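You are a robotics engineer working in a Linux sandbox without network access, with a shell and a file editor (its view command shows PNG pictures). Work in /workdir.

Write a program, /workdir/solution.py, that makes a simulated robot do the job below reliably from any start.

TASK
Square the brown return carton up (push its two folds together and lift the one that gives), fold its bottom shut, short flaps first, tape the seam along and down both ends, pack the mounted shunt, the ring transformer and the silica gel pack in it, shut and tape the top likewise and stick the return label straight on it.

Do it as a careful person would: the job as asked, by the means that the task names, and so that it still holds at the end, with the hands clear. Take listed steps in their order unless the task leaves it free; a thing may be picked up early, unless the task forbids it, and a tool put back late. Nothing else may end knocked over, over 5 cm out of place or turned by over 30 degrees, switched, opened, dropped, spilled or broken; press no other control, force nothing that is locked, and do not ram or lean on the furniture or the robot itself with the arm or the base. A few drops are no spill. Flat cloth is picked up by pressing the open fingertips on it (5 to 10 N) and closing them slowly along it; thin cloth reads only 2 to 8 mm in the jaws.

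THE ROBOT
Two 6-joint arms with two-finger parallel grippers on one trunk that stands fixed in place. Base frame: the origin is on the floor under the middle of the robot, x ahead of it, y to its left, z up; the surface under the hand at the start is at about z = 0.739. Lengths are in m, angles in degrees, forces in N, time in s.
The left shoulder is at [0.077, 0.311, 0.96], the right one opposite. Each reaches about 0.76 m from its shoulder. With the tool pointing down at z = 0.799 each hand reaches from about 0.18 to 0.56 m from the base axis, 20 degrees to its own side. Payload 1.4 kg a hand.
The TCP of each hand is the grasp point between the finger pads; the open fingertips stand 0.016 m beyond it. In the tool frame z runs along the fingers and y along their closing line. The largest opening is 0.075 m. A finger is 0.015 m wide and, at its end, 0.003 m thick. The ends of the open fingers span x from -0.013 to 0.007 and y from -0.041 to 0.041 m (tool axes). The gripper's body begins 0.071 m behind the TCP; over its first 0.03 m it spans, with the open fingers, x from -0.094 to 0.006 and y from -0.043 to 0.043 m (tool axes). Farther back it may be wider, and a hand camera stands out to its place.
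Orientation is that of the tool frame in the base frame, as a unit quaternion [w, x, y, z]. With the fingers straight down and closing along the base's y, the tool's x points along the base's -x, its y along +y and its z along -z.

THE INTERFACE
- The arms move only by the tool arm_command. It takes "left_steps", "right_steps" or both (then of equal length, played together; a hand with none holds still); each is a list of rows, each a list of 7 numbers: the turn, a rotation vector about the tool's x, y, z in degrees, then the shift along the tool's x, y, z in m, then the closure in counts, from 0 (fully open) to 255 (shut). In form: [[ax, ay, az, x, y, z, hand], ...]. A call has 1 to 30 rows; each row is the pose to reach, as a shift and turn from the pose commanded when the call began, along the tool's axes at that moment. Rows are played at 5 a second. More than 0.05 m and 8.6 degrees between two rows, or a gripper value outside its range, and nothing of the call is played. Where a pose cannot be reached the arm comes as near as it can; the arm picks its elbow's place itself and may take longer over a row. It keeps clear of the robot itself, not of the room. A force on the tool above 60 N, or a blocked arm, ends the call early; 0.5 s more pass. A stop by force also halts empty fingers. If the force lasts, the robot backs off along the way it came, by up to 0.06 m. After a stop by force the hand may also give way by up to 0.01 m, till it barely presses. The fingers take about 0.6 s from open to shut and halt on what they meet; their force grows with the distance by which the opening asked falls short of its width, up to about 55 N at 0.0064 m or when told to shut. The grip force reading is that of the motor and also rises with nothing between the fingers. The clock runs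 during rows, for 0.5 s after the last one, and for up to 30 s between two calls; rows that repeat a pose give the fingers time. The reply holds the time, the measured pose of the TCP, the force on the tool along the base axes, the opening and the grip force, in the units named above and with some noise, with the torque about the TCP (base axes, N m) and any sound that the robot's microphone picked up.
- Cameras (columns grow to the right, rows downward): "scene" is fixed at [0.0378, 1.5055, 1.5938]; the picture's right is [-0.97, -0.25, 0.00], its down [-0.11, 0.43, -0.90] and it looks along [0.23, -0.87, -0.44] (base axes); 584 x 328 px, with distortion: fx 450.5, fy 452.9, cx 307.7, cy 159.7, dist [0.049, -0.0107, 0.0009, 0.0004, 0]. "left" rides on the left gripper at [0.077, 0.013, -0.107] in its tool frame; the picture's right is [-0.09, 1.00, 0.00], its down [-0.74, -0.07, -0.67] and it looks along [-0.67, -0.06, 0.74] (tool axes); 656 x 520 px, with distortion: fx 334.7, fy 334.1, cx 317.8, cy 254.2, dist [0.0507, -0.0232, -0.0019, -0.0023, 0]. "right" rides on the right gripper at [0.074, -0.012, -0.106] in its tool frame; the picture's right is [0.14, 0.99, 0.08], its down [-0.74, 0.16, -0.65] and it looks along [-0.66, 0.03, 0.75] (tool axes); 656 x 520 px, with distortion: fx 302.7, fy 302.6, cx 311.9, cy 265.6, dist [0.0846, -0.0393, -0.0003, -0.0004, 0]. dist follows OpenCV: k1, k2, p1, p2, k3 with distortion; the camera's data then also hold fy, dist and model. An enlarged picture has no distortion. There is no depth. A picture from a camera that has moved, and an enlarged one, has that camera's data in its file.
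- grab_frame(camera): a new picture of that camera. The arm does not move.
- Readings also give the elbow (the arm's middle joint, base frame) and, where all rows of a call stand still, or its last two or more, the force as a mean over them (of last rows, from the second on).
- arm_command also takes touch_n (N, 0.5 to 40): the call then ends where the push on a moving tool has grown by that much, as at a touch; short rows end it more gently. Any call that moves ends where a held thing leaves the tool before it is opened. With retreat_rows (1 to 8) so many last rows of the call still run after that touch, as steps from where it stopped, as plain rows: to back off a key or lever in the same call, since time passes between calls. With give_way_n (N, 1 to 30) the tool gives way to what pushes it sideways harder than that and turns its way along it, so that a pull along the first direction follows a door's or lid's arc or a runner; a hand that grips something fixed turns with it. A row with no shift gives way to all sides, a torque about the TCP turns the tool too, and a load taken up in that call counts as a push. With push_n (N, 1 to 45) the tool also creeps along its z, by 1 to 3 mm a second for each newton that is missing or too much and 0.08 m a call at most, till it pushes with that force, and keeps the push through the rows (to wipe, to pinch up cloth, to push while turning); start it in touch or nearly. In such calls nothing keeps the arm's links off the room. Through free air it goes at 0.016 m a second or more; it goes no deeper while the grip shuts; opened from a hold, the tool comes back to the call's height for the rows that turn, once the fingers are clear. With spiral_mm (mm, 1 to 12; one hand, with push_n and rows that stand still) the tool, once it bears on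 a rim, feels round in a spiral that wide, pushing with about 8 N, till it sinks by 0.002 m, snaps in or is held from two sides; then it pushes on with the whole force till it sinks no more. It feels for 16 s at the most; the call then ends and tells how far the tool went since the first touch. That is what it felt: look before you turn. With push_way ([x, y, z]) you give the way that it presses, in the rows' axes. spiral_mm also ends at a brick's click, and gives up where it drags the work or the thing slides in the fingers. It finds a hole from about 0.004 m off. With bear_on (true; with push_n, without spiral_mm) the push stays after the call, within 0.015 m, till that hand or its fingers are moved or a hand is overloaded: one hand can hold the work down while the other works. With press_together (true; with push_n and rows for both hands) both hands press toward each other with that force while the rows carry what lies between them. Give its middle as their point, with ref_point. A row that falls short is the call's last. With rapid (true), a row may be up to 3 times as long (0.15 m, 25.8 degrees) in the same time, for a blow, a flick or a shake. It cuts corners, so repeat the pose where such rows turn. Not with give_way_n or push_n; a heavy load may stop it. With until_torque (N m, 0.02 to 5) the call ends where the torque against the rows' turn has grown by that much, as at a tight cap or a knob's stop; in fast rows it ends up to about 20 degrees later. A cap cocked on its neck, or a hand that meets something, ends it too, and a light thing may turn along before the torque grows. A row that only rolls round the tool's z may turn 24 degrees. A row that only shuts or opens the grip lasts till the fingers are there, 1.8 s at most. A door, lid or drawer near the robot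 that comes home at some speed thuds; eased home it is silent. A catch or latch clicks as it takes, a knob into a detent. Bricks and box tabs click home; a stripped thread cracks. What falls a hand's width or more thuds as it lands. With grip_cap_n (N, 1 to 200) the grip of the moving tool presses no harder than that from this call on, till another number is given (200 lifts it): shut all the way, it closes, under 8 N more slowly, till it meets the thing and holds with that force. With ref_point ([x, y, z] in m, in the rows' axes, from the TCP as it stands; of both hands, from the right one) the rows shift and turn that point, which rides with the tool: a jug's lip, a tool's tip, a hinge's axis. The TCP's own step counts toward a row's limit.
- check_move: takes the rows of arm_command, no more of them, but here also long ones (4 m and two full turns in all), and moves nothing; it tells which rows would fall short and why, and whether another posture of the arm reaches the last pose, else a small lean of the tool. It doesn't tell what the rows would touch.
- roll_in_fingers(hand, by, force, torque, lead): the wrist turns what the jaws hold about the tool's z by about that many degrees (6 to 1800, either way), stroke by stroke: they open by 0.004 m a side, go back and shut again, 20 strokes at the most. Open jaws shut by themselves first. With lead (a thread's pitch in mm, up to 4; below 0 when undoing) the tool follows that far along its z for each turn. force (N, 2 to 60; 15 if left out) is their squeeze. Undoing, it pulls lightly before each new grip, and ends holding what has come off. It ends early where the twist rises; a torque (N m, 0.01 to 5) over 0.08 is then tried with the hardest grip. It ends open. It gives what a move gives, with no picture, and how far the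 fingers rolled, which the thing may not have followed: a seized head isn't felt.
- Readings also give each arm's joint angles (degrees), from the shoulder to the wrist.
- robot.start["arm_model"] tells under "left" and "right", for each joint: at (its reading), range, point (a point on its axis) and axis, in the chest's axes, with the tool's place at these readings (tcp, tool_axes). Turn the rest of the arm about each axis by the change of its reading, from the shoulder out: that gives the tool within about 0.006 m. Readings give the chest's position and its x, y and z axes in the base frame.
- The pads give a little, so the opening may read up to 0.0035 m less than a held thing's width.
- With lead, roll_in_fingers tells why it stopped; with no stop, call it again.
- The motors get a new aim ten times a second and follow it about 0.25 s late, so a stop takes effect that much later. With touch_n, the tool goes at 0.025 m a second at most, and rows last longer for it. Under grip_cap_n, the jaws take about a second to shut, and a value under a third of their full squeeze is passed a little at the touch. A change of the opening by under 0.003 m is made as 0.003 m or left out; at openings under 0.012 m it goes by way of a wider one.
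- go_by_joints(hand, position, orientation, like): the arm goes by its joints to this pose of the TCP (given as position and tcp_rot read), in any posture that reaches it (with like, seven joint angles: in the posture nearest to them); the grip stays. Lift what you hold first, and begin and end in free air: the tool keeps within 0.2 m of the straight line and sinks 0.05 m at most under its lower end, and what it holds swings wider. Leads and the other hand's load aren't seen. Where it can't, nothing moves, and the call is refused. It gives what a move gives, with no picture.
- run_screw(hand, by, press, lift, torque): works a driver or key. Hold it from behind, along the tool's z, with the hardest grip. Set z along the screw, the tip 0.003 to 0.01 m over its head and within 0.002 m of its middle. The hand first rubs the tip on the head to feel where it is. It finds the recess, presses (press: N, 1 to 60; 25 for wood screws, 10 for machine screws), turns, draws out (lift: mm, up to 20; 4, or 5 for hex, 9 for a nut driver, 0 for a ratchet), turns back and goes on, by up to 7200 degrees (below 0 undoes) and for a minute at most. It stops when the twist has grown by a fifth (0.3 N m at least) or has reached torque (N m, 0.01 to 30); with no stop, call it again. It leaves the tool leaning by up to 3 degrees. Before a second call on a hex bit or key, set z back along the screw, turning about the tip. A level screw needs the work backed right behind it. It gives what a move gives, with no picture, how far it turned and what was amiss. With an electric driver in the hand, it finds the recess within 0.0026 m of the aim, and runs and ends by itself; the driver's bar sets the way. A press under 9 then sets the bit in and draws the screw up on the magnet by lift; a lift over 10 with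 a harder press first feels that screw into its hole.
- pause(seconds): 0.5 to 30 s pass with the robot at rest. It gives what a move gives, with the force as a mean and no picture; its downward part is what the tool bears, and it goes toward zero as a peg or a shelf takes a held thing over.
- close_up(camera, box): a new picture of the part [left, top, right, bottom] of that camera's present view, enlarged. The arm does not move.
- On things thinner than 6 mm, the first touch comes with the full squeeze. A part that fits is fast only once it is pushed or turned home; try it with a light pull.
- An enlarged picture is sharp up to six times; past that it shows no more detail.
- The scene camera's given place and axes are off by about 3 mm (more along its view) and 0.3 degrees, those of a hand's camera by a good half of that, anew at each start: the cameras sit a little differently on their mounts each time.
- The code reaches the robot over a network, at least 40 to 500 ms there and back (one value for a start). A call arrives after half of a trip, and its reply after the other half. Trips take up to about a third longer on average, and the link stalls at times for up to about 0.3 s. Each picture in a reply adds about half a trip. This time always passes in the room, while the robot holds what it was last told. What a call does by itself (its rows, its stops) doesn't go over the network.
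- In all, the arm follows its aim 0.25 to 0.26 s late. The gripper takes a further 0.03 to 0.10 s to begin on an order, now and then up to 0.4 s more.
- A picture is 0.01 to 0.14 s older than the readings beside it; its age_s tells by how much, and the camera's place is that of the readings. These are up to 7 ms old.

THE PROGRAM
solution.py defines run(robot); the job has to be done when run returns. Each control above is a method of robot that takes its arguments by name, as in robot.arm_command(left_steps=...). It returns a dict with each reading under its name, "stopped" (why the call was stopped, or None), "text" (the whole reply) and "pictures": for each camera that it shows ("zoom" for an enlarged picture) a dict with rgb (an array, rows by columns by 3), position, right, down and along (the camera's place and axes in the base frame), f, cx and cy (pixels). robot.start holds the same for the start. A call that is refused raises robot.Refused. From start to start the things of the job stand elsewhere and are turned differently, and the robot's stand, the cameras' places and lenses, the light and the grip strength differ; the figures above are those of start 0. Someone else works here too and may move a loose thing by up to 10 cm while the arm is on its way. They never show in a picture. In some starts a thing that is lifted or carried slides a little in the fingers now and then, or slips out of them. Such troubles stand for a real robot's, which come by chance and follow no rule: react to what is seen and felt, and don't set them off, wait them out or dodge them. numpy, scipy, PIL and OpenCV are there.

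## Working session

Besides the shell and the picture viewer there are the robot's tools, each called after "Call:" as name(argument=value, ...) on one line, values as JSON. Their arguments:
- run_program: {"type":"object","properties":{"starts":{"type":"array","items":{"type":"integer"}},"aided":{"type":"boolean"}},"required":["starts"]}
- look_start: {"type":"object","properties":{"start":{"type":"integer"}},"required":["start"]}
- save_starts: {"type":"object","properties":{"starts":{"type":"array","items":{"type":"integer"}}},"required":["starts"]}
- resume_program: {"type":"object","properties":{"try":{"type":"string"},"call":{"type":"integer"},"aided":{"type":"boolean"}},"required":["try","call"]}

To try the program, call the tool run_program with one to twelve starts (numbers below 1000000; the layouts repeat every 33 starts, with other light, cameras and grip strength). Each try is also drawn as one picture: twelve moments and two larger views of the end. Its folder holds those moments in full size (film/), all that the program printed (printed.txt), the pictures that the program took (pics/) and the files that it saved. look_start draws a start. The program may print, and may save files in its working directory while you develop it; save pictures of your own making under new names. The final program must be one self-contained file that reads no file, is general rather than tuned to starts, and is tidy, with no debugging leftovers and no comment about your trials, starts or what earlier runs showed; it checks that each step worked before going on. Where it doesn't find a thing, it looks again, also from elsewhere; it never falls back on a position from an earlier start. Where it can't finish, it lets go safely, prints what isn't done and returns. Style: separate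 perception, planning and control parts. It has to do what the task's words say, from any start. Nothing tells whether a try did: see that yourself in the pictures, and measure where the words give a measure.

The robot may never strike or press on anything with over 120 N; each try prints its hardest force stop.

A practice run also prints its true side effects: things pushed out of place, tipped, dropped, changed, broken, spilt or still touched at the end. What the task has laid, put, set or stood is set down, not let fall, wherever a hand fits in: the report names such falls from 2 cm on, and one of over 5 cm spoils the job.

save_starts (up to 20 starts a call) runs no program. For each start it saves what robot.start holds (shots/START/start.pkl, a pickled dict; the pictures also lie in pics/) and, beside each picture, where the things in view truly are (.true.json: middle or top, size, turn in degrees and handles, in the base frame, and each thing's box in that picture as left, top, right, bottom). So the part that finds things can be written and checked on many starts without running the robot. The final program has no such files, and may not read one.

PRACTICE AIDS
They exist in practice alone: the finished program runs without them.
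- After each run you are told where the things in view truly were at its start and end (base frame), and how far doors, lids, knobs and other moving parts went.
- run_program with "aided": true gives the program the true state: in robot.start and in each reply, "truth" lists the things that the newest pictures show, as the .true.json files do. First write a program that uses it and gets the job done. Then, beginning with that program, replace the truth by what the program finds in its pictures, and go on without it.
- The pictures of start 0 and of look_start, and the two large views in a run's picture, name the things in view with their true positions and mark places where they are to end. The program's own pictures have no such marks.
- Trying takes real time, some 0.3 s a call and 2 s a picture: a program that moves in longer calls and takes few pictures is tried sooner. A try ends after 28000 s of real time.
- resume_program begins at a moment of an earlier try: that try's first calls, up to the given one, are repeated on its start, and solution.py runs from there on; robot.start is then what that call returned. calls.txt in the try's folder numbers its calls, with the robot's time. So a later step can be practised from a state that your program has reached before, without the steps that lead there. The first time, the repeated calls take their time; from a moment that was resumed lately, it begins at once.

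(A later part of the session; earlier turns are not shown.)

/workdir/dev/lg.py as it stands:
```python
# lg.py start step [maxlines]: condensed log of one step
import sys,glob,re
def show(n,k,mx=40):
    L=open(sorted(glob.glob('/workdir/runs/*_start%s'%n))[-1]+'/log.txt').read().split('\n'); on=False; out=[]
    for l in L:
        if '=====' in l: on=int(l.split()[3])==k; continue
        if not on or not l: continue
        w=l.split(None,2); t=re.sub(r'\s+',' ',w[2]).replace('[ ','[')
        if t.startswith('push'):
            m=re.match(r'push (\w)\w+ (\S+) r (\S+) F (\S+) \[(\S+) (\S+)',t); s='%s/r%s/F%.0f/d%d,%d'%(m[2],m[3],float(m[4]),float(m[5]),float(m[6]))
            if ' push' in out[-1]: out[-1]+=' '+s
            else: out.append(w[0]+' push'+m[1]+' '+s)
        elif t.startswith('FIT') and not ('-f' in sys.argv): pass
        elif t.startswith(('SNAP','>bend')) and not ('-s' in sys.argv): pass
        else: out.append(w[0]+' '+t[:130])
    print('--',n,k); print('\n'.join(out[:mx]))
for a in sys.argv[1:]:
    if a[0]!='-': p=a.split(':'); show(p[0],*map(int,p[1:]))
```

Call:
run_program(starts=[34,35,37,38,41,42,44,57], aided=true)

```text
start 34: the program ran to its end; ended at 1894 s after 827 calls; force stops 0; side effects: none; picture: runs/067_start34/film.png
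truly, at the start (base frame, m): brown return carton middle [0.495, 0.048, 0.751], turned -122.0 degrees; mounted shunt middle [0.495, 0.327, 0.765], turned -120.0 degrees; brown return carton inside top [0.453, 0.074, 0.827], turned -122.0 degrees; ring transformer middle [0.4, 0.363, 0.766], turned 31.0 degrees; silica gel pack middle [0.637, 0.355, 0.762], turned -104.0 degrees; return label middle [0.45, -0.472, 0.824], turned -136.0 degrees; brown return carton back bottom flap middle [0.336, -0.03, 0.76], turned to 0.0 degrees (shut 90.0, open 0.0); brown return carton right bottom flap middle [0.321, -0.062, 0.753], turned to -0.0 degrees (shut 90.0, open 0.0); brown return carton back wall middle [0.416, -0.079, 0.76], turned to 178.0 degrees (shut 90.0, open 0.0); brown return carton front bottom flap middle [0.415, 0.098, 0.751], turned to 0.0 degrees (shut 90.0, open 0.0); brown return carton back top flap middle [0.496, -0.129, 0.76], turned to 0.0 degrees (shut 90.0, open 0.0); brown return carton left bottom flap middle [0.437, 0.125, 0.757], turned to 0.0 degrees (shut 90.0, open 0.0); brown return carton left wall middle [0.513, 0.078, 0.757], turned to 2.0 degrees (shut 90.0, open 0.0); brown return carton front top flap middle [0.575, -0.001, 0.751], turned to 0.0 degrees (shut 90.0, open 0.0); red tape gun middle [0.493, -0.31, 0.778], turned 38.0 degrees; brown return carton left top flap middle [0.59, 0.031, 0.757], turned to 0.0 degrees (shut 90.0, open 0.0)
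truly, at the end (base frame, m): brown return carton middle [0.354, 0.106, 0.88], turned -89.0 degrees; mounted shunt middle [0.495, 0.327, 0.765], turned -120.0 degrees; brown return carton inside top [0.431, 0.108, 0.93], turned -89.0 degrees; ring transformer middle [0.4, 0.363, 0.766], turned 31.0 degrees; silica gel pack middle [0.637, 0.355, 0.762], turned -104.0 degrees; return label middle [0.45, -0.472, 0.824], turned -136.0 degrees; brown return carton front bottom flap middle [0.354, 0.106, 0.974], turned to -0.9 degrees (shut 90.0, open 0.0); brown return carton right bottom flap middle [0.434, -0.002, 0.97], turned to 10.0 degrees (shut 90.0, open 0.0); brown return carton left bottom flap middle [0.429, 0.214, 0.97], turned to 1.3 degrees (shut 90.0, open 0.0); brown return carton back bottom flap middle [0.509, 0.1, 0.974], turned to -1.3 degrees (shut 90.0, open 0.0); brown return carton right wall middle [0.434, -0.009, 0.88], turned to 86.1 degrees (shut 90.0, open 0.0); brown return carton left wall middle [0.429, 0.215, 0.88], turned to 86.1 degrees (shut 90.0, open 0.0); brown return carton back wall middle [0.508, 0.1, 0.88], turned to 93.9 degrees (shut 90.0, open 0.0); brown return carton right top flap middle [0.434, -0.009, 0.79], turned to -0.9 degrees (shut 90.0, open 0.0); brown return carton front top flap middle [0.355, 0.106, 0.787], turned to 0.3 degrees (shut 90.0, open 0.0); brown return carton left top flap middle [0.429, 0.216, 0.79], turned to -0.6 degrees (shut 90.0, open 0.0)
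truly, parts that move: brown return carton back bottom flap turns from 90 (shut) to 0 (open) degrees: 0 at the start, -5.7 to 1.3 on the way, -1.3 at the end; brown return carton right bottom flap turns from 90 (shut) to 0 (open) degrees: -0 at the start, -0 to 23.7 on the way, 10 at the end; brown return carton back wall turns from 90 (shut) to 0 (open) degrees: 178 at the start, 45 to 178 on the way, 93.9 at the end; brown return carton front bottom flap turns from 90 (shut) to 0 (open) degrees: 0 at the start, -8 to 0.5 on the way, -0.9 at the end; brown return carton back top flap turns from 90 (shut) to 0 (open) degrees: 0 at the start, -0.5 to 4.3 on the way, 1 at the end; brown return carton left bottom flap turns from 90 (shut) to 0 (open) degrees: 0 at the start, 0 to 9.8 on the way, 1.3 at the end; brown return carton left wall turns from 90 (shut) to 0 (open) degrees: 2 at the start, 2 to 135 on the way, 86.1 at the end; brown return carton front top flap turns from 90 (shut) to 0 (open) degrees: 0 at the start, -0.8 to 3.1 on the way, 0.3 at the end
Trouble while trying to fold the short bottom flaps: the short flaps do not stay folded.
Trouble while trying to fold the short bottom flaps: the short flaps do not stay folded.
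Trouble while trying to fold the short bottom flaps: the short flaps do not stay folded.
Trouble while trying to fold the short bottom flaps: the short flaps do not stay folded.
FAILED 2 fold the short bottom flaps
real 2283 cpu 159

start 35: the program ran to its end; ended at 2284 s after 1083 calls; force stops 0; side effects: none; picture: runs/067_start35/film.png
truly, at the start (base frame, m): brown return carton middle [0.445, 0.045, 0.744], turned -73.0 degrees; mounted shunt middle [0.462, 0.315, 0.758], turned 64.0 degrees; brown return carton inside top [0.397, 0.031, 0.82], turned -73.0 degrees; ring transformer middle [0.349, 0.304, 0.759], turned 77.0 degrees; silica gel pack middle [0.564, 0.262, 0.755], turned -129.0 degrees; return label middle [0.652, -0.476, 0.817], turned -81.0 degrees; brown return carton back bottom flap middle [0.398, -0.126, 0.753], turned to 0.0 degrees (shut 90.0, open 0.0); brown return carton front bottom flap middle [0.355, 0.018, 0.744], turned to 0.0 degrees (shut 90.0, open 0.0); brown return carton left bottom flap middle [0.349, 0.053, 0.75], turned to 0.0 degrees (shut 90.0, open 0.0); brown return carton back wall middle [0.488, -0.099, 0.753], turned to 178.0 degrees (shut 90.0, open 0.0); brown return carton left wall middle [0.435, 0.078, 0.75], turned to 2.0 degrees (shut 90.0, open 0.0); red tape gun middle [0.479, -0.32, 0.771], turned 48.0 degrees; brown return carton back top flap middle [0.578, -0.072, 0.753], turned to 0.0 degrees (shut 90.0, open 0.0); brown return carton front top flap middle [0.535, 0.071, 0.744], turned to 0.0 degrees (shut 90.0, open 0.0); brown return carton left top flap middle [0.521, 0.104, 0.75], turned to 0.0 degrees (shut 90.0, open 0.0)
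truly, at the end (base frame, m): brown return carton middle [0.42, -0.124, 0.799], turned 149.0 degrees; return label middle [0.439, -0.077, 0.857], turned -122.0 degrees; red tape gun middle [0.483, -0.322, 0.771], turned 47.0 degrees; brown return carton front top flap middle [0.44, -0.091, 0.855], turned to 90.2 degrees (shut 90.0, open 0.0); brown return carton right top flap middle [0.397, -0.019, 0.851], turned to 90.0 degrees (shut 90.0, open 0.0); brown return carton left top flap middle [0.522, -0.096, 0.851], turned to 90.0 degrees (shut 90.0, open 0.0); brown return carton front bottom flap middle [0.44, -0.091, 0.744], turned to 90.0 degrees (shut 90.0, open 0.0); brown return carton back top flap middle [0.479, -0.024, 0.855], turned to 90.3 degrees (shut 90.0, open 0.0)
truly, parts that move: brown return carton back bottom flap turns from 90 (shut) to 0 (open) degrees: 0 at the start, -6.2 to 90.3 on the way, 90 at the end; brown return carton front bottom flap turns from 90 (shut) to 0 (open) degrees: 0 at the start, -6.7 to 90.3 on the way, 90 at the end; brown return carton left bottom flap turns from 90 (shut) to 0 (open) degrees: 0 at the start, 0 to 150.5 on the way, 89.7 at the end; brown return carton back wall turns from 90 (shut) to 0 (open) degrees: 178 at the start, 45 to 178 on the way, 90.9 at the end; brown return carton left wall turns from 90 (shut) to 0 (open) degrees: 2 at the start, 2 to 135 on the way, 89.1 at the end; brown return carton back top flap turns from 90 (shut) to 0 (open) degrees: 0 at the start, -1.5 to 90.3 on the way, 90.3 at the end; brown return carton front top flap turns from 90 (shut) to 0 (open) degrees: 0 at the start, -3.8 to 90.3 on the way, 90.2 at the end; brown return carton left top flap turns from 90 (shut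) to 0 (open) degrees: 0 at the start, -4.6 to 145.9 on the way, 90 at the end
Trouble while trying to fold the short bottom flaps: the short flaps do not stay folded.
Trouble while trying to tape the bottom: the tape does not cover the seam.
Trouble while trying to tape the top: the tape does not cover the seam.
DONE
real 2930 cpu 153

start 37: the program ran to its end; ended at 2351 s after 1148 calls; force stops 0; side effects: none; picture: runs/067_start37/film.png
truly, at the start (base frame, m): brown return carton middle [0.449, 0.084, 0.747], turned -79.0 degrees; mounted shunt middle [0.529, 0.278, 0.76], turned 79.0 degrees; brown return carton inside top [0.4, 0.074, 0.823], turned -79.0 degrees; ring transformer middle [0.458, 0.356, 0.762], turned 175.0 degrees; silica gel pack middle [0.72, 0.2, 0.759], turned 60.0 degrees; return label middle [0.582, -0.502, 0.82], turned -98.0 degrees; brown return carton back bottom flap middle [0.386, -0.082, 0.756], turned to 0.0 degrees (shut 90.0, open 0.0); brown return carton front bottom flap middle [0.357, 0.065, 0.747], turned to 0.0 degrees (shut 90.0, open 0.0); brown return carton left bottom flap middle [0.354, 0.101, 0.753], turned to 0.0 degrees (shut 90.0, open 0.0); brown return carton back wall middle [0.478, -0.063, 0.756], turned to 178.0 degrees (shut 90.0, open 0.0); red tape gun middle [0.418, -0.29, 0.774], turned 10.0 degrees; brown return carton left wall middle [0.442, 0.118, 0.753], turned to 2.0 degrees (shut 90.0, open 0.0); brown return carton back top flap middle [0.57, -0.044, 0.756], turned to 0.0 degrees (shut 90.0, open 0.0); brown return carton front top flap middle [0.541, 0.103, 0.747], turned to 0.0 degrees (shut 90.0, open 0.0); brown return carton left top flap middle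 [0.53, 0.136, 0.753], turned to 0.0 degrees (shut 90.0, open 0.0)
truly, at the end (base frame, m): brown return carton middle [0.37, -0.169, 0.802], turned 148.0 degrees; mounted shunt middle [0.417, -0.041, 0.767], turned 148.0 degrees; brown return carton inside top [0.411, -0.104, 0.753], turned 148.0 degrees; ring transformer middle [0.493, -0.101, 0.769], turned -116.0 degrees; silica gel pack middle [0.407, -0.088, 0.764], turned 148.0 degrees; return label middle [0.582, -0.502, 0.82], turned -98.0 degrees; brown return carton front top flap middle [0.373, -0.164, 0.896], turned to 8.7 degrees (shut 90.0, open 0.0); brown return carton left top flap middle [0.47, -0.143, 0.857], turned to 85.6 degrees (shut 90.0, open 0.0); brown return carton back top flap middle [0.447, -0.037, 0.896], turned to 1.0 degrees (shut 90.0, open 0.0); brown return carton right top flap middle [0.347, -0.062, 0.861], turned to 79.1 degrees (shut 90.0, open 0.0); brown return carton left wall middle [0.503, -0.163, 0.802], turned to 87.9 degrees (shut 90.0, open 0.0); red tape gun middle [0.31, -0.329, 0.774], turned -72.0 degrees; brown return carton right wall middle [0.314, -0.043, 0.802], turned to 87.9 degrees (shut 90.0, open 0.0); brown return carton front bottom flap middle [0.39, -0.137, 0.747], turned to 90.0 degrees (shut 90.0, open 0.0); brown return carton back wall middle [0.448, -0.037, 0.802], turned to 92.1 degrees (shut 90.0, open 0.0); brown return carton left bottom flap middle [0.47, -0.143, 0.75], turned to 89.7 degrees (shut 90.0, open 0.0)
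truly, parts that move: brown return carton back bottom flap turns from 90 (shut) to 0 (open) degrees: 0 at the start, -5.6 to 90.4 on the way, 90 at the end; brown return carton front bottom flap turns from 90 (shut) to 0 (open) degrees: 0 at the start, -6.8 to 90.3 on the way, 90 at the end; brown return carton left bottom flap turns from 90 (shut) to 0 (open) degrees: 0 at the start, 0 to 150 on the way, 89.7 at the end; brown return carton back wall turns from 90 (shut) to 0 (open) degrees: 178 at the start, 45 to 178 on the way, 92.1 at the end; brown return carton left wall turns from 90 (shut) to 0 (open) degrees: 2 at the start, 2 to 135 on the way, 87.9 at the end; brown return carton back top flap turns from 90 (shut) to 0 (open) degrees: 0 at the start, -3.1 to 3.3 on the way, 1 at the end; brown return carton front top flap turns from 90 (shut) to 0 (open) degrees: 0 at the start, -3.8 to 24.9 on the way, 8.7 at the end; brown return carton left top flap turns from 90 (shut) to 0 (open) degrees: 0 at the start, -4.7 to 149.3 on the way, 85.6 at the end
Trouble while trying to square the carton up: a pose is out of the left arm's reach.
Trouble while trying to fold the short bottom flaps: the carton has moved.
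Trouble while trying to fold the short bottom flaps: the short flaps do not stay folded.
Trouble while trying to pack the silica gel pack: a move was stopped: stopped in row 8 (left hand): the held thing left the tool; the commanded pose is now the measured one.
Trouble while trying to fold the long top flaps: the carton does not stand where it should.
Trouble while trying to fold the long top flaps: the carton does not stand where it should.
Trouble while trying to fold the long top flaps: the carton does not stand where it should.
Trouble while trying to fold the long top flaps: the carton does not stand where it should.
FAILED 10 fold the long top flaps
real 2819 cpu 205

start 38: the program ran to its end; ended at 2546 s after 1158 calls; force stops 0; side effects: none; picture: runs/067_start38/film.png
truly, at the start (base frame, m): brown return carton middle [0.467, 0.126, 0.744], turned -68.0 degrees; mounted shunt middle [0.417, 0.38, 0.757], turned 33.0 degrees; brown return carton inside top [0.421, 0.107, 0.82], turned -68.0 degrees; ring transformer middle [0.569, 0.372, 0.76], turned -101.0 degrees; silica gel pack middle [0.759, 0.108, 0.755], turned 42.0 degrees; return label middle [0.629, -0.458, 0.817], turned -85.0 degrees; brown return carton left bottom flap middle [0.37, 0.125, 0.75], turned to 0.0 degrees (shut 90.0, open 0.0); brown return carton back bottom flap middle [0.435, -0.048, 0.753], turned to 0.0 degrees (shut 90.0, open 0.0); brown return carton left wall middle [0.454, 0.158, 0.75], turned to 2.0 degrees (shut 90.0, open 0.0); brown return carton front bottom flap middle [0.38, 0.091, 0.744], turned to 0.0 degrees (shut 90.0, open 0.0); brown return carton right bottom flap middle [0.451, -0.08, 0.746], turned to -0.0 degrees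 (shut 90.0, open 0.0); brown return carton left top flap middle [0.538, 0.191, 0.75], turned to 0.0 degrees (shut 90.0, open 0.0); brown return carton back wall middle [0.522, -0.014, 0.753], turned to 178.0 degrees (shut 90.0, open 0.0); brown return carton front top flap middle [0.554, 0.16, 0.744], turned to 0.0 degrees (shut 90.0, open 0.0); brown return carton right wall middle [0.535, -0.047, 0.746], turned to 2.0 degrees (shut 90.0, open 0.0); brown return carton back top flap middle [0.609, 0.021, 0.753], turned to 0.0 degrees (shut 90.0, open 0.0)
truly, at the end (base frame, m): brown return carton middle [0.464, -0.118, 0.799], turned 149.0 degrees; silica gel pack middle [0.759, 0.108, 0.755], turned 42.0 degrees; return label middle [0.629, -0.458, 0.817], turned -85.0 degrees; brown return carton front top flap middle [0.484, -0.085, 0.855], turned to 90.2 degrees (shut 90.0, open 0.0); brown return carton right top flap middle [0.439, -0.012, 0.851], turned to 90.0 degrees (shut 90.0, open 0.0)
truly, parts that move: brown return carton left bottom flap turns from 90 (shut) to 0 (open) degrees: 0 at the start, 0 to 170.1 on the way, 89.7 at the end; brown return carton back bottom flap turns from 90 (shut) to 0 (open) degrees: 0 at the start, -4.1 to 90.4 on the way, 90 at the end; brown return carton left wall turns from 90 (shut) to 0 (open) degrees: 2 at the start, 2 to 135 on the way, 88 at the end; brown return carton front bottom flap turns from 90 (shut) to 0 (open) degrees: 0 at the start, -4 to 90.5 on the way, 90 at the end; brown return carton right bottom flap turns from 90 (shut) to 0 (open) degrees: -0 at the start, -0.1 to 141.4 on the way, 89.7 at the end; brown return carton left top flap turns from 90 (shut) to 0 (open) degrees: 0 at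 the start, -4 to 127.6 on the way, 90 at the end; brown return carton back wall turns from 90 (shut) to 0 (open) degrees: 178 at the start, 45 to 178 on the way, 92 at the end; brown return carton front top flap turns from 90 (shut) to 0 (open) degrees: 0 at the start, -3.4 to 90.3 on the way, 90.2 at the end
Trouble while trying to fold the short bottom flaps: the short flaps do not stay folded.
Trouble while trying to pack the silica gel pack: the silica gel pack was not found.
Trouble while trying to pack the silica gel pack: the silica gel pack cannot be brought within reach.
Trouble while trying to pack the silica gel pack: the silica gel pack was not found.
Trouble while trying to pack the silica gel pack: the silica gel pack was not found.
FAILED 8 pack the silica gel pack
Trouble while trying to fold the long top flaps: the long flaps do not stay folded.
Trouble while trying to fold the long top flaps: the carton has moved.
DONE
real 2936 cpu 216

start 41: the program ran to its end; ended at 134 s after 57 calls; force stops 0; side effects: none; picture: runs/067_start41/film.png
truly, at the start (base frame, m): brown return carton middle [0.34, 0.222, 0.748], turned -85.0 degrees; mounted shunt middle [0.295, 0.398, 0.762], turned 98.0 degrees; brown return carton inside top [0.29, 0.218, 0.825], turned -85.0 degrees; ring transformer middle [0.519, 0.259, 0.766], turned 90.0 degrees; silica gel pack middle [0.524, 0.377, 0.76], turned -118.0 degrees; return label middle [0.532, -0.313, 0.822], turned -53.0 degrees; brown return carton back bottom flap middle [0.258, 0.065, 0.757], turned to 0.0 degrees (shut 90.0, open 0.0); brown return carton back wall middle [0.352, 0.073, 0.757], turned to 178.0 degrees (shut 90.0, open 0.0); brown return carton left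 bottom flap middle [0.247, 0.25, 0.755], turned to 0.0 degrees (shut 90.0, open 0.0); brown return carton left wall middle [0.337, 0.257, 0.755], turned to 2.0 degrees (shut 90.0, open 0.0); brown return carton front bottom flap middle [0.246, 0.215, 0.748], turned to 0.0 degrees (shut 90.0, open 0.0); brown return carton back top flap middle [0.445, 0.08, 0.757], turned to 0.0 degrees (shut 90.0, open 0.0); brown return carton left top flap middle [0.427, 0.264, 0.755], turned to 0.0 degrees (shut 90.0, open 0.0); brown return carton front top flap middle [0.433, 0.23, 0.748], turned to 0.0 degrees (shut 90.0, open 0.0); red tape gun middle [0.575, -0.104, 0.775], turned 26.0 degrees
truly, at the end (base frame, m): brown return carton middle [0.34, 0.222, 0.748], turned -85.0 degrees; mounted shunt middle [0.295, 0.398, 0.762], turned 98.0 degrees; brown return carton inside top [0.29, 0.218, 0.825], turned -85.0 degrees; ring transformer middle [0.519, 0.259, 0.766], turned 90.0 degrees; silica gel pack middle [0.524, 0.377, 0.76], turned -118.0 degrees; return label middle [0.532, -0.313, 0.822], turned -53.0 degrees; brown return carton left bottom flap middle [0.247, 0.25, 0.755], turned to 0.0 degrees (shut 90.0, open 0.0); label feeder middle [0.553, -0.297, 0.784], turned -53.0 degrees; brown return carton left wall middle [0.337, 0.257, 0.755], turned to 2.0 degrees (shut 90.0, open 0.0); brown return carton front bottom flap middle [0.246, 0.215, 0.748], turned to 0.0 degrees (shut 90.0, open 0.0); brown return carton left top flap middle [0.427, 0.264, 0.755], turned to 0.0 degrees (shut 90.0, open 0.0); red tape gun middle [0.575, -0.104, 0.775], turned 26.0 degrees; brown return carton front top flap middle [0.433, 0.23, 0.748], turned to 0.0 degrees (shut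 90.0, open 0.0); brown return carton right wall middle [0.354, 0.038, 0.751], turned to 2.0 degrees (shut 90.0, open 0.0); brown return carton right top flap middle [0.444, 0.045, 0.751], turned to -0.0 degrees (shut 90.0, open 0.0); brown return carton back wall middle [0.352, 0.073, 0.757], turned to 178.0 degrees (shut 90.0, open 0.0)
truly, parts that move: brown return carton back bottom flap turns from 90 (shut) to 0 (open) degrees: 0 at the start, 0 to 0 on the way, 0 at the end; brown return carton back wall turns from 90 (shut) to 0 (open) degrees: 178 at the start, 178 to 178 on the way, 178 at the end; brown return carton left bottom flap turns from 90 (shut) to 0 (open) degrees: 0 at the start, 0 to 0 on the way, 0 at the end; brown return carton left wall turns from 90 (shut) to 0 (open) degrees: 2 at the start, 2 to 2 on the way, 2 at the end; brown return carton front bottom flap turns from 90 (shut) to 0 (open) degrees: 0 at the start, 0 to 0 on the way, 0 at the end; brown return carton back top flap turns from 90 (shut) to 0 (open) degrees: 0 at the start, 0 to 0 on the way, 0 at the end; brown return carton left top flap turns from 90 (shut) to 0 (open) degrees: 0 at the start, 0 to 0 on the way, 0 at the end; brown return carton front top flap turns from 90 (shut) to 0 (open) degrees: 0 at the start, 0 to 0 on the way, 0 at the end
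Trouble while trying to find the things: a pose is out of the right arm's reach.
Trouble while trying to find the things: a pose is out of the right arm's reach.
Trouble while trying to find the things: a pose is out of the right arm's reach.
Trouble while trying to find the things: a pose is out of the right arm's reach.
FAILED 0 find the things
real 119 cpu 11

start 42: the program ran to its end; ended at 2306 s after 972 calls; force stops 0; side effects: none; picture: runs/067_start42/film.png
truly, at the start (base frame, m): brown return carton middle [0.489, 0.125, 0.747], turned -80.0 degrees; mounted shunt middle [0.491, 0.417, 0.76], turned -88.0 degrees; brown return carton inside top [0.441, 0.117, 0.824], turned -80.0 degrees; ring transformer middle [0.707, 0.185, 0.764], turned -98.0 degrees; silica gel pack middle [0.705, 0.329, 0.761], turned 49.0 degrees; return label middle [0.583, -0.429, 0.821], turned -127.0 degrees; brown return carton left bottom flap middle [0.395, 0.145, 0.754], turned to 0.0 degrees (shut 90.0, open 0.0); brown return carton front bottom flap middle [0.397, 0.109, 0.747], turned to 0.0 degrees (shut 90.0, open 0.0); brown return carton back bottom flap middle [0.423, -0.038, 0.757], turned to 0.0 degrees (shut 90.0, open 0.0); brown return carton left wall middle [0.483, 0.16, 0.754], turned to 2.0 degrees (shut 90.0, open 0.0); brown return carton right bottom flap middle [0.433, -0.072, 0.75], turned to -0.0 degrees (shut 90.0, open 0.0); brown return carton back wall middle [0.515, -0.022, 0.757], turned to 178.0 degrees (shut 90.0, open 0.0); brown return carton left top flap middle [0.572, 0.175, 0.754], turned to 0.0 degrees (shut 90.0, open 0.0); brown return carton front top flap middle [0.582, 0.142, 0.747], turned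 to 0.0 degrees (shut 90.0, open 0.0); brown return carton back top flap middle [0.608, -0.006, 0.757], turned to 0.0 degrees (shut 90.0, open 0.0)
truly, at the end (base frame, m): brown return carton middle [0.429, -0.102, 0.803], turned 151.0 degrees; ring transformer middle [0.563, 0.199, 0.764], turned -156.0 degrees; return label middle [0.445, -0.059, 0.861], turned -120.0 degrees; brown return carton front top flap middle [0.448, -0.068, 0.859], turned to 90.2 degrees (shut 90.0, open 0.0); brown return carton right top flap middle [0.401, 0.003, 0.855], turned to 90.0 degrees (shut 90.0, open 0.0); label feeder middle [0.603, -0.445, 0.783], turned -127.0 degrees; brown return carton right wall middle [0.368, 0.021, 0.803], turned to 89.0 degrees (shut 90.0, open 0.0); brown return carton left top flap middle [0.529, -0.07, 0.855], turned to 90.0 degrees (shut 90.0, open 0.0)
truly, parts that move: brown return carton left bottom flap turns from 90 (shut) to 0 (open) degrees: 0 at the start, 0 to 151.6 on the way, 89.7 at the end; brown return carton front bottom flap turns from 90 (shut) to 0 (open) degrees: 0 at the start, -4.4 to 90.3 on the way, 90 at the end; brown return carton back bottom flap turns from 90 (shut) to 0 (open) degrees: 0 at the start, -4.3 to 90.3 on the way, 90 at the end; brown return carton left wall turns from 90 (shut) to 0 (open) degrees: 2 at the start, 2 to 135 on the way, 89 at the end; brown return carton right bottom flap turns from 90 (shut) to 0 (open) degrees: -0 at the start, -0.1 to 143.3 on the way, 89.7 at the end; brown return carton back wall turns from 90 (shut) to 0 (open) degrees: 178 at the start, 45 to 178 on the way, 91 at the end; brown return carton left top flap turns from 90 (shut) to 0 (open) degrees: 0 at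 the start, -4.6 to 145.2 on the way, 90 at the end; brown return carton front top flap turns from 90 (shut) to 0 (open) degrees: 0 at the start, -3.6 to 90.3 on the way, 90.2 at the end
Trouble while trying to fold the short bottom flaps: the short flaps do not stay folded.
Trouble while trying to pack the ring transformer: the ring transformer does not stay in its place.
Trouble while trying to pack the ring transformer: the ring transformer does not stay in its place.
Trouble while trying to pack the ring transformer: the ring transformer does not stay in its place.
Trouble while trying to pack the ring transformer: the ring transformer does not stay in its place.
FAILED 7 pack the ring transformer
DONE
real 2663 cpu 164

start 44: the program ran to its end; ended at 2127 s after 978 calls; force stops 0; side effects: none; picture: runs/067_start44/film.png
truly, at the start (base frame, m): mounted shunt middle [0.533, 0.412, 0.755], turned -20.0 degrees; brown return carton inside top [0.483, 0.147, 0.819], turned -158.0 degrees; ring transformer middle [0.372, 0.331, 0.759], turned -128.0 degrees; silica gel pack middle [0.638, 0.33, 0.755], turned -95.0 degrees; return label middle [0.421, -0.411, 0.816], turned -123.0 degrees; brown return carton right top flap middle [0.365, -0.053, 0.745], turned to -0.0 degrees (shut 90.0, open 0.0); brown return carton right wall middle [0.331, 0.03, 0.745], turned to 2.0 degrees (shut 90.0, open 0.0); brown return carton back top flap middle [0.399, -0.043, 0.752], turned to 0.0 degrees (shut 90.0, open 0.0); brown return carton back wall middle [0.364, 0.044, 0.752], turned to 178.0 degrees (shut 90.0, open 0.0); brown return carton right bottom flap middle [0.297, 0.113, 0.745], turned to -0.0 degrees (shut 90.0, open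 0.0); brown return carton back bottom flap middle [0.328, 0.13, 0.752], turned to 0.0 degrees (shut 90.0, open 0.0); red tape gun middle [0.42, -0.24, 0.77], turned -21.0 degrees; brown return carton front bottom flap middle [0.466, 0.188, 0.743], turned to 0.0 degrees (shut 90.0, open 0.0); brown return carton left bottom flap middle [0.5, 0.197, 0.749], turned to 0.0 degrees (shut 90.0, open 0.0); brown return carton front top flap middle [0.538, 0.014, 0.743], turned to 0.0 degrees (shut 90.0, open 0.0); brown return carton left top flap middle [0.569, 0.031, 0.749], turned to 0.0 degrees (shut 90.0, open 0.0)
truly, at the end (base frame, m): brown return carton middle [0.402, -0.055, 0.798], turned 138.0 degrees; mounted shunt middle [0.461, 0.063, 0.762], turned 137.0 degrees; return label middle [0.435, -0.024, 0.856], turned -133.0 degrees; label feeder middle [0.443, -0.425, 0.778], turned -123.0 degrees; red tape gun middle [0.422, -0.238, 0.77], turned -38.0 degrees; brown return carton right wall middle [0.369, 0.078, 0.798], turned to 88.7 degrees (shut 90.0, open 0.0); brown return carton right top flap middle [0.398, 0.053, 0.85], turned to 90.0 degrees (shut 90.0, open 0.0); brown return carton front top flap middle [0.428, -0.027, 0.854], turned to 90.2 degrees (shut 90.0, open 0.0); brown return carton left top flap middle [0.507, -0.046, 0.85], turned to 90.0 degrees (shut 90.0, open 0.0); brown return carton back top flap middle [0.477, 0.033, 0.854], turned to 90.3 degrees (shut 90.0, open 0.0)
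truly, parts that move: brown return carton right top flap turns from 90 (shut) to 0 (open) degrees: -0 at the start, -0 to 143.7 on the way, 90 at the end; brown return carton right wall turns from 90 (shut) to 0 (open) degrees: 2 at the start, 2 to 135 on the way, 88.7 at the end; brown return carton back top flap turns from 90 (shut) to 0 (open) degrees: 0 at the start, -2.7 to 90.3 on the way, 90.3 at the end; brown return carton back wall turns from 90 (shut) to 0 (open) degrees: 178 at the start, 45 to 178 on the way, 91.3 at the end; brown return carton right bottom flap turns from 90 (shut) to 0 (open) degrees: -0 at the start, -0.1 to 146.9 on the way, 89.7 at the end; brown return carton back bottom flap turns from 90 (shut) to 0 (open) degrees: 0 at the start, -4.9 to 90.3 on the way, 90 at the end; brown return carton front bottom flap turns from 90 (shut) to 0 (open) degrees: 0 at the start, -6.1 to 90.3 on the way, 90 at the end; brown return carton left bottom flap turns from 90 (shut) to 0 (open) degrees: 0 at the start, 0 to 154 on the way, 89.7 at the end
Trouble while trying to fold the short bottom flaps: the short flaps do not stay folded.
Trouble while trying to pack the mounted shunt: the mounted shunt is not in the hand.
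DONE
real 2711 cpu 146

start 57: the program ran to its end; ended at 2591 s after 1231 calls; force stops 0; side effects: none; picture: runs/067_start57/film.png
truly, at the start (base frame, m): brown return carton middle [0.417, 0.166, 0.743], turned -84.0 degrees; mounted shunt middle [0.405, 0.328, 0.756], turned 6.0 degrees; brown return carton inside top [0.368, 0.161, 0.82], turned -84.0 degrees; ring transformer middle [0.538, 0.474, 0.759], turned -177.0 degrees; silica gel pack middle [0.309, 0.492, 0.756], turned -82.0 degrees; return label middle [0.574, -0.335, 0.817], turned -84.0 degrees; brown return carton back bottom flap middle [0.339, 0.007, 0.752], turned to 0.0 degrees (shut 90.0, open 0.0); brown return carton left bottom flap middle [0.324, 0.192, 0.75], turned to 0.0 degrees (shut 90.0, open 0.0); brown return carton back wall middle [0.433, 0.017, 0.752], turned to 178.0 degrees (shut 90.0, open 0.0); brown return carton front bottom flap middle [0.324, 0.157, 0.743], turned to 0.0 degrees (shut 90.0, open 0.0); brown return carton left wall middle [0.414, 0.201, 0.75], turned to 2.0 degrees (shut 90.0, open 0.0); brown return carton back top flap middle [0.526, 0.027, 0.752], turned to 0.0 degrees (shut 90.0, open 0.0); brown return carton left top flap middle [0.503, 0.21, 0.75], turned to 0.0 degrees (shut 90.0, open 0.0); red tape gun middle [0.461, -0.202, 0.771], turned 20.0 degrees; brown return carton front top flap middle [0.511, 0.176, 0.743], turned to 0.0 degrees (shut 90.0, open 0.0)
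truly, at the end (base frame, m): brown return carton middle [0.38, -0.162, 0.799], turned 151.0 degrees; mounted shunt middle [0.414, -0.03, 0.762], turned -29.0 degrees; brown return carton inside top [0.417, -0.095, 0.749], turned 151.0 degrees; ring transformer middle [0.495, -0.089, 0.766], turned -153.0 degrees; silica gel pack middle [0.407, -0.077, 0.762], turned 152.0 degrees; return label middle [0.574, -0.335, 0.817], turned -84.0 degrees; brown return carton front top flap middle [0.382, -0.159, 0.893], turned to 6.1 degrees (shut 90.0, open 0.0); brown return carton back top flap middle [0.45, -0.025, 0.893], turned to -0.3 degrees (shut 90.0, open 0.0); brown return carton right top flap middle [0.351, -0.057, 0.857], turned to 80.6 degrees (shut 90.0, open 0.0); brown return carton left top flap middle [0.479, -0.13, 0.854], turned to 84.9 degrees (shut 90.0, open 0.0); brown return carton right wall middle [0.317, -0.04, 0.799], turned to 88.1 degrees (shut 90.0, open 0.0); red tape gun middle [0.345, -0.266, 0.771], turned 159.0 degrees; brown return carton left wall middle [0.513, -0.148, 0.799], turned to 88.1 degrees (shut 90.0, open 0.0); brown return carton back wall middle [0.45, -0.026, 0.799], turned to 91.9 degrees (shut 90.0, open 0.0); brown return carton front bottom flap middle [0.398, -0.129, 0.743], turned to 89.9 degrees (shut 90.0, open 0.0); brown return carton right bottom flap middle [0.351, -0.057, 0.747], turned to 89.7 degrees (shut 90.0, open 0.0)
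truly, parts that move: brown return carton back bottom flap turns from 90 (shut) to 0 (open) degrees: 0 at the start, -6.8 to 90.4 on the way, 89.9 at the end; brown return carton left bottom flap turns from 90 (shut) to 0 (open) degrees: 0 at the start, 0 to 152.5 on the way, 89.7 at the end; brown return carton back wall turns from 90 (shut) to 0 (open) degrees: 178 at the start, 45 to 178 on the way, 91.9 at the end; brown return carton front bottom flap turns from 90 (shut) to 0 (open) degrees: 0 at the start, -6.4 to 90.3 on the way, 89.9 at the end; brown return carton left wall turns from 90 (shut) to 0 (open) degrees: 2 at the start, 2 to 135 on the way, 88.1 at the end; brown return carton back top flap turns from 90 (shut) to 0 (open) degrees: 0 at the start, -4.2 to 9.8 on the way, -0.3 at the end; brown return carton left top flap turns from 90 (shut) to 0 (open) degrees: 0 at the start, -6.6 to 148.3 on the way, 84.9 at the end; brown return carton front top flap turns from 90 (shut) to 0 (open) degrees: 0 at the start, -8 to 19.2 on the way, 6.1 at the end
Trouble while trying to fold the short bottom flaps: the short flaps do not stay folded.
Trouble while trying to tape the bottom: the tape does not cover the seam.
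Trouble while trying to tape the bottom: the tape does not cover the seam.
Trouble while trying to fold the long top flaps: the carton does not stand where it should.
Trouble while trying to fold the long top flaps: the carton does not stand where it should.
Trouble while trying to fold the long top flaps: the carton does not stand where it should.
Trouble while trying to fold the long top flaps: the carton does not stand where it should.
FAILED 10 fold the long top flaps
real 3169 cpu 227
```

```bash
cd /workdir; git -C /workdir status >/dev/null 2>&1 || (cd src && git init -q . && git add . && git commit -qm "run 067" ); ls runs/067_start35/film; python3 dev/lg.py 34:2:70 -f -s
```

```text
00_0s.png
01_58s.png
02_123s.png
03_209s.png
04_332s.png
05_516s.png
06_839s.png
07_1038s.png
08_1285s.png
09_1583s.png
10_1949s.png
11_2284s.png
-- 34 2
127 PLAN stand the carton up [20. 37. inf] ['right']
127 >carry_by_flap right
132 FIT [132] 0.97/100 ERR [-1 2 0] r [0.1 0.1 -0.1] op 0.4 fl [0 0 0 0 0 0 0 0]
134 GRIP right 0.0027
138 NOTE right hand out of reach, approached as far as the arm can row 1 (row 1: the arm can't take that pose from this posture; short
143 FIT [141, 143] 0.64/398 ERR [-1 -1 0] r [-0.4 -0.3 -0.3] op 0.0 fl [2 1 0 2 -1 0 0 0]
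143 FIT [141, 143] 0.73/392 ERR [1 0 0] r [-0.4 -0.3 1.4] op 3.5 fl [2 1 2 0 -1 0 0 0]
143 FIT [141, 143] 0.41/232 ERR [54 15 -53] r [-3.5 -90.2 0.1] op 17.4 fl [0 0 -1 0 -1 0 -5 0]
143 FIT [141, 143] 0.70/391 ERR [-1 -4 0] r [-0.4 -0.3 1.1] op -0.2 fl [2 3 -1 -2 -1 0 0 0]
143 FIT [141, 143] 0.74/391 ERR [1 0 0] r [-0.4 -0.3 1.3] op 3.4 fl [2 1 1 0 -1 0 0 0]
143 FIT [141, 143] 0.29/334 ERR [19 4 0] r [-0.3 -0.5 49.4] op 40.1 fl [-7 -3 -3 -7 -1 0 0 0]
143 FIT [141, 143] 0.31/333 ERR [6 17 0] r [-0.3 -0.4 47. ] op 52.6 fl [-7 4 0 3 -1 0 0 0]
143 FIT [141, 143] 0.74/391 ERR [1 0 0] r [-0.4 -0.3 1.3] op 3.5 fl [2 1 1 0 -1 0 0 0]
143 CARTON [0.459 0.015 0.879] yaw -91 up 0 op 76 fl [0 0 0 0 0 0 0 0]
143 PLAN turn the carton [13. 117. 24.] ['left']
143 >carry_by_flap left
147 FIT [147] 0.97/159 ERR [-3 -1 0] r [0. 0. 0.4] op 3.3 fl [0 1 -3 0 -1 0 0 0]
149 GRIP left 0.0026
159 FIT [156, 159] 0.86/498 ERR [2 0 0] r [0. -0.1 0. ] op -0.5 fl [3 1 -1 0 -1 0 0 0]
159 CARTON [0.43 0.003 0.879] yaw -90 up 0 op 73 fl [0 0 0 0 0 0 0 0]
159 PAIR plan_short_flap [21. 131. 15.] [18. 120. 10.] gap 34
162 FIT [162] 0.93/240 ERR [1 0 0] r [0.1 -0.1 0.7] op -0.3 fl [3 -2 -1 -1 -1 0 -1 0]
164 GRIP left 0.0026
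164 >bend right
167 FIT [167] 0.96/80 ERR [3 -5 -1] r [0.2 0.8 -2.2] op -2.2 fl [3 -5 1 0 -1 0 -1 0]
168 pushr 22/r58/F4/d-2,-3 48/r59/F4/d-2,-2 68/r57/F3/d-1,-1 75/r54/F2/d-1,0 79/r50/F4/d-1,1 82/r48/F6/d-1,1 85/r47/F7/d-1,0 89/r44/F9/d-1,1 92/r41/F11/d-1,2 94/r39/F13/d-1,3 96/r38/F15/d-1,3 102/r35/F16/d-1,3
188 FIT [186, 188] 0.75/293 ERR [2 0 0] r [0. -0. 0.] op 0.6 fl [3 90 -1 1 0 0 0 0]
188 FIT [186, 188] 0.95/276 ERR [1 -1 0] r [0. -0. 0.] op -0.0 fl [3 1 -1 1 0 0 0 0]
188 CARTON [0.406 0.088 0.879] yaw -92 up 0 op 94 fl [0 0 0 0 0 0 0 0]
188 PLAN turn the carton [17. 111. 24.] ['left']
188 >carry_by_flap left
192 FIT [192] 0.95/229 ERR [0 0 0] r [0. -0.1 0.4] op 1.9 fl [0 1 -2 0 0 0 0 0]
194 GRIP left 0.0026
203 FIT [201, 203] 0.84/402 ERR [1 1 0] r [0. -0. -0.1] op 0.1 fl [3 1 0 1 0 0 0 0]
203 FIT [201, 203] 0.84/402 ERR [1 1 0] r [0. -0. -0.1] op 0.0 fl [3 1 0 1 0 0 0 0]
203 CARTON [0.428 -0.001 0.879] yaw -90 up 0 op 90 fl [0 0 0 0 0 0 0 0]
203 PAIR plan_short_flap [19. 125. 10.] [30. 153. 14.] gap 30
206 FIT [206] 0.79/219 ERR [0 15 0] r [0. -0.1 -2.4] op 2.3 fl [-1 -7 -2 1 0 0 -1 0]
208 GRIP right 0.0026
208 >bend left
211 FIT [211] 0.50/143 ERR [1 -7 -8] r [-0.1 5. -1.8] op -1.9 fl [3 -4 3 7 0 0 -1 0]
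212 pushl 24/r67/F4/d-1,2 46/r67/F4/d-2,2 64/r62/F3/d-2,2 80/r61/F3/d-2,1 95/r59/F3/d-2,1 122/r55/F3/d-2,0 146/r57/F2/d-2,0
227 FIT [225, 227] 0.36/439 ERR [-6 19 0] r [0. 0.1 -7.5] op 24.5 fl [8 -1 -1 84 0 0 -1 0]
227 FIT [225, 227] 0.43/392 ERR [3 -41 0] r [-0. 0.1 -1.2] op 38.2 fl [-3 7 5 90 0 0 -1 0]
227 FIT [225, 227] 0.42/373 ERR [-3 -22 0] r [0. 0.1 -5.3] op 34.7 fl [1 -1 0 -6 0 0 -1 0]
227 FIT [225, 227] 0.77/464 ERR [1 3 0] r [-0. 0.1 -0.1] op 0.3 fl [1 1 -2 98 0 0 -1 0]
227 FIT [225, 227] 0.75/460 ERR [1 2 0] r [-0. 0.1 -0. ] op 0.6 fl [2 2 -2 98 0 0 -1 0]
227 FIT [225, 227] 0.39/391 ERR [-5 -43 0] r [-0. 0.1 0.6] op 66.6 fl [-4 0 -7 87 0 0 -1 0]
227 FIT [225, 227] 0.41/369 ERR [-7 0 0] r [-0. 0.1 36.4] op 81.4 fl [0 -2 -3 92 0 0 -1 0]
227 FIT [225, 227] 0.92/414 ERR [1 3 0] r [-0. 0.1 -0.1] op 0.3 fl [2 1 -2 -1 0 0 -1 0]
227 CARTON [0.405 -0.046 0.879] yaw -75 up 0 op 49 fl [0 0 0 0 0 0 0 0]
227 PLAN turn the carton [16. 98. 25.] ['left']
227 >carry_by_flap left
231 FIT [231] 0.84/272 ERR [1 -4 0] r [0. 0.1 -0.6] op 0.9 fl [-2 -1 -2 -1 0 0 -1 0]
233 GRIP left 0.0026
242 FIT [240, 242] 0.82/508 ERR [1 0 0] r [0. -0.1 -0. ] op -0.6 fl [3 1 -1 0 0 0 -1 0]
242 FIT [240, 242] 0.82/508 ERR [1 0 0] r [0. -0.1 -0. ] op -0.6 fl [3 1 -1 0 0 0 -1 0]
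242 CARTON [0.431 0.007 0.879] yaw -90 up 0 op 58 fl [0 0 0 0 0 0 0 0]
242 PAIR plan_short_flap [27. 139. 17.] [14. 111. 10.] gap 26
245 FIT [245] 0.94/231 ERR [1 1 0] r [0.1 -0. 0.5] op -0.5 fl [3 -2 -1 -1 0 0 -1 0]
247 GRIP left 0.0026
247 >bend right
250 FIT [250] 0.96/69 ERR [1 -4 -3] r [-0. 2. -0.] op -1.5 fl [2 -5 5 -1 0 0 -1 0]
251 pushr 21/r60/F4/d-2,-2 41/r57/F4/d-1,-1 64/r58/F4/d-1,0 77/r54/F3/d-1,0 81/r49/F4/d-1,1 87/r45/F5/d0,2 90/r43/F7/d-1,1 92/r42/F8/d-1,2 95/r39/F10/d0,3 100/r36/F12/d0,4 108/r31/F14/d0,4 122/r25/F15/d1,5
271 FIT [269, 271] 0.73/422 ERR [3 -2 0] r [0. 0. -0.] op 2.6 fl [2 90 -1 -2 -1 1 0 0]
271 FIT [269, 271] 0.89/397 ERR [2 0 0] r [0. 0. 0.1] op 0.4 fl [3 2 -1 -1 -1 1 0 0]
271 CARTON [0.414 0.11 0.879] yaw -90 up 0 op 95 fl [0 0 0 0 0 0 0 0]
271 PLAN turn the carton [16. 111. 24.] ['left']
271 >carry_by_flap left
275 FIT [275] 0.96/231 ERR [-1 -3 0] r [0.1 -0. 0. ] op 2.4 fl [-1 1 -2 -1 -1 1 0 0]bash: git: command not found
```

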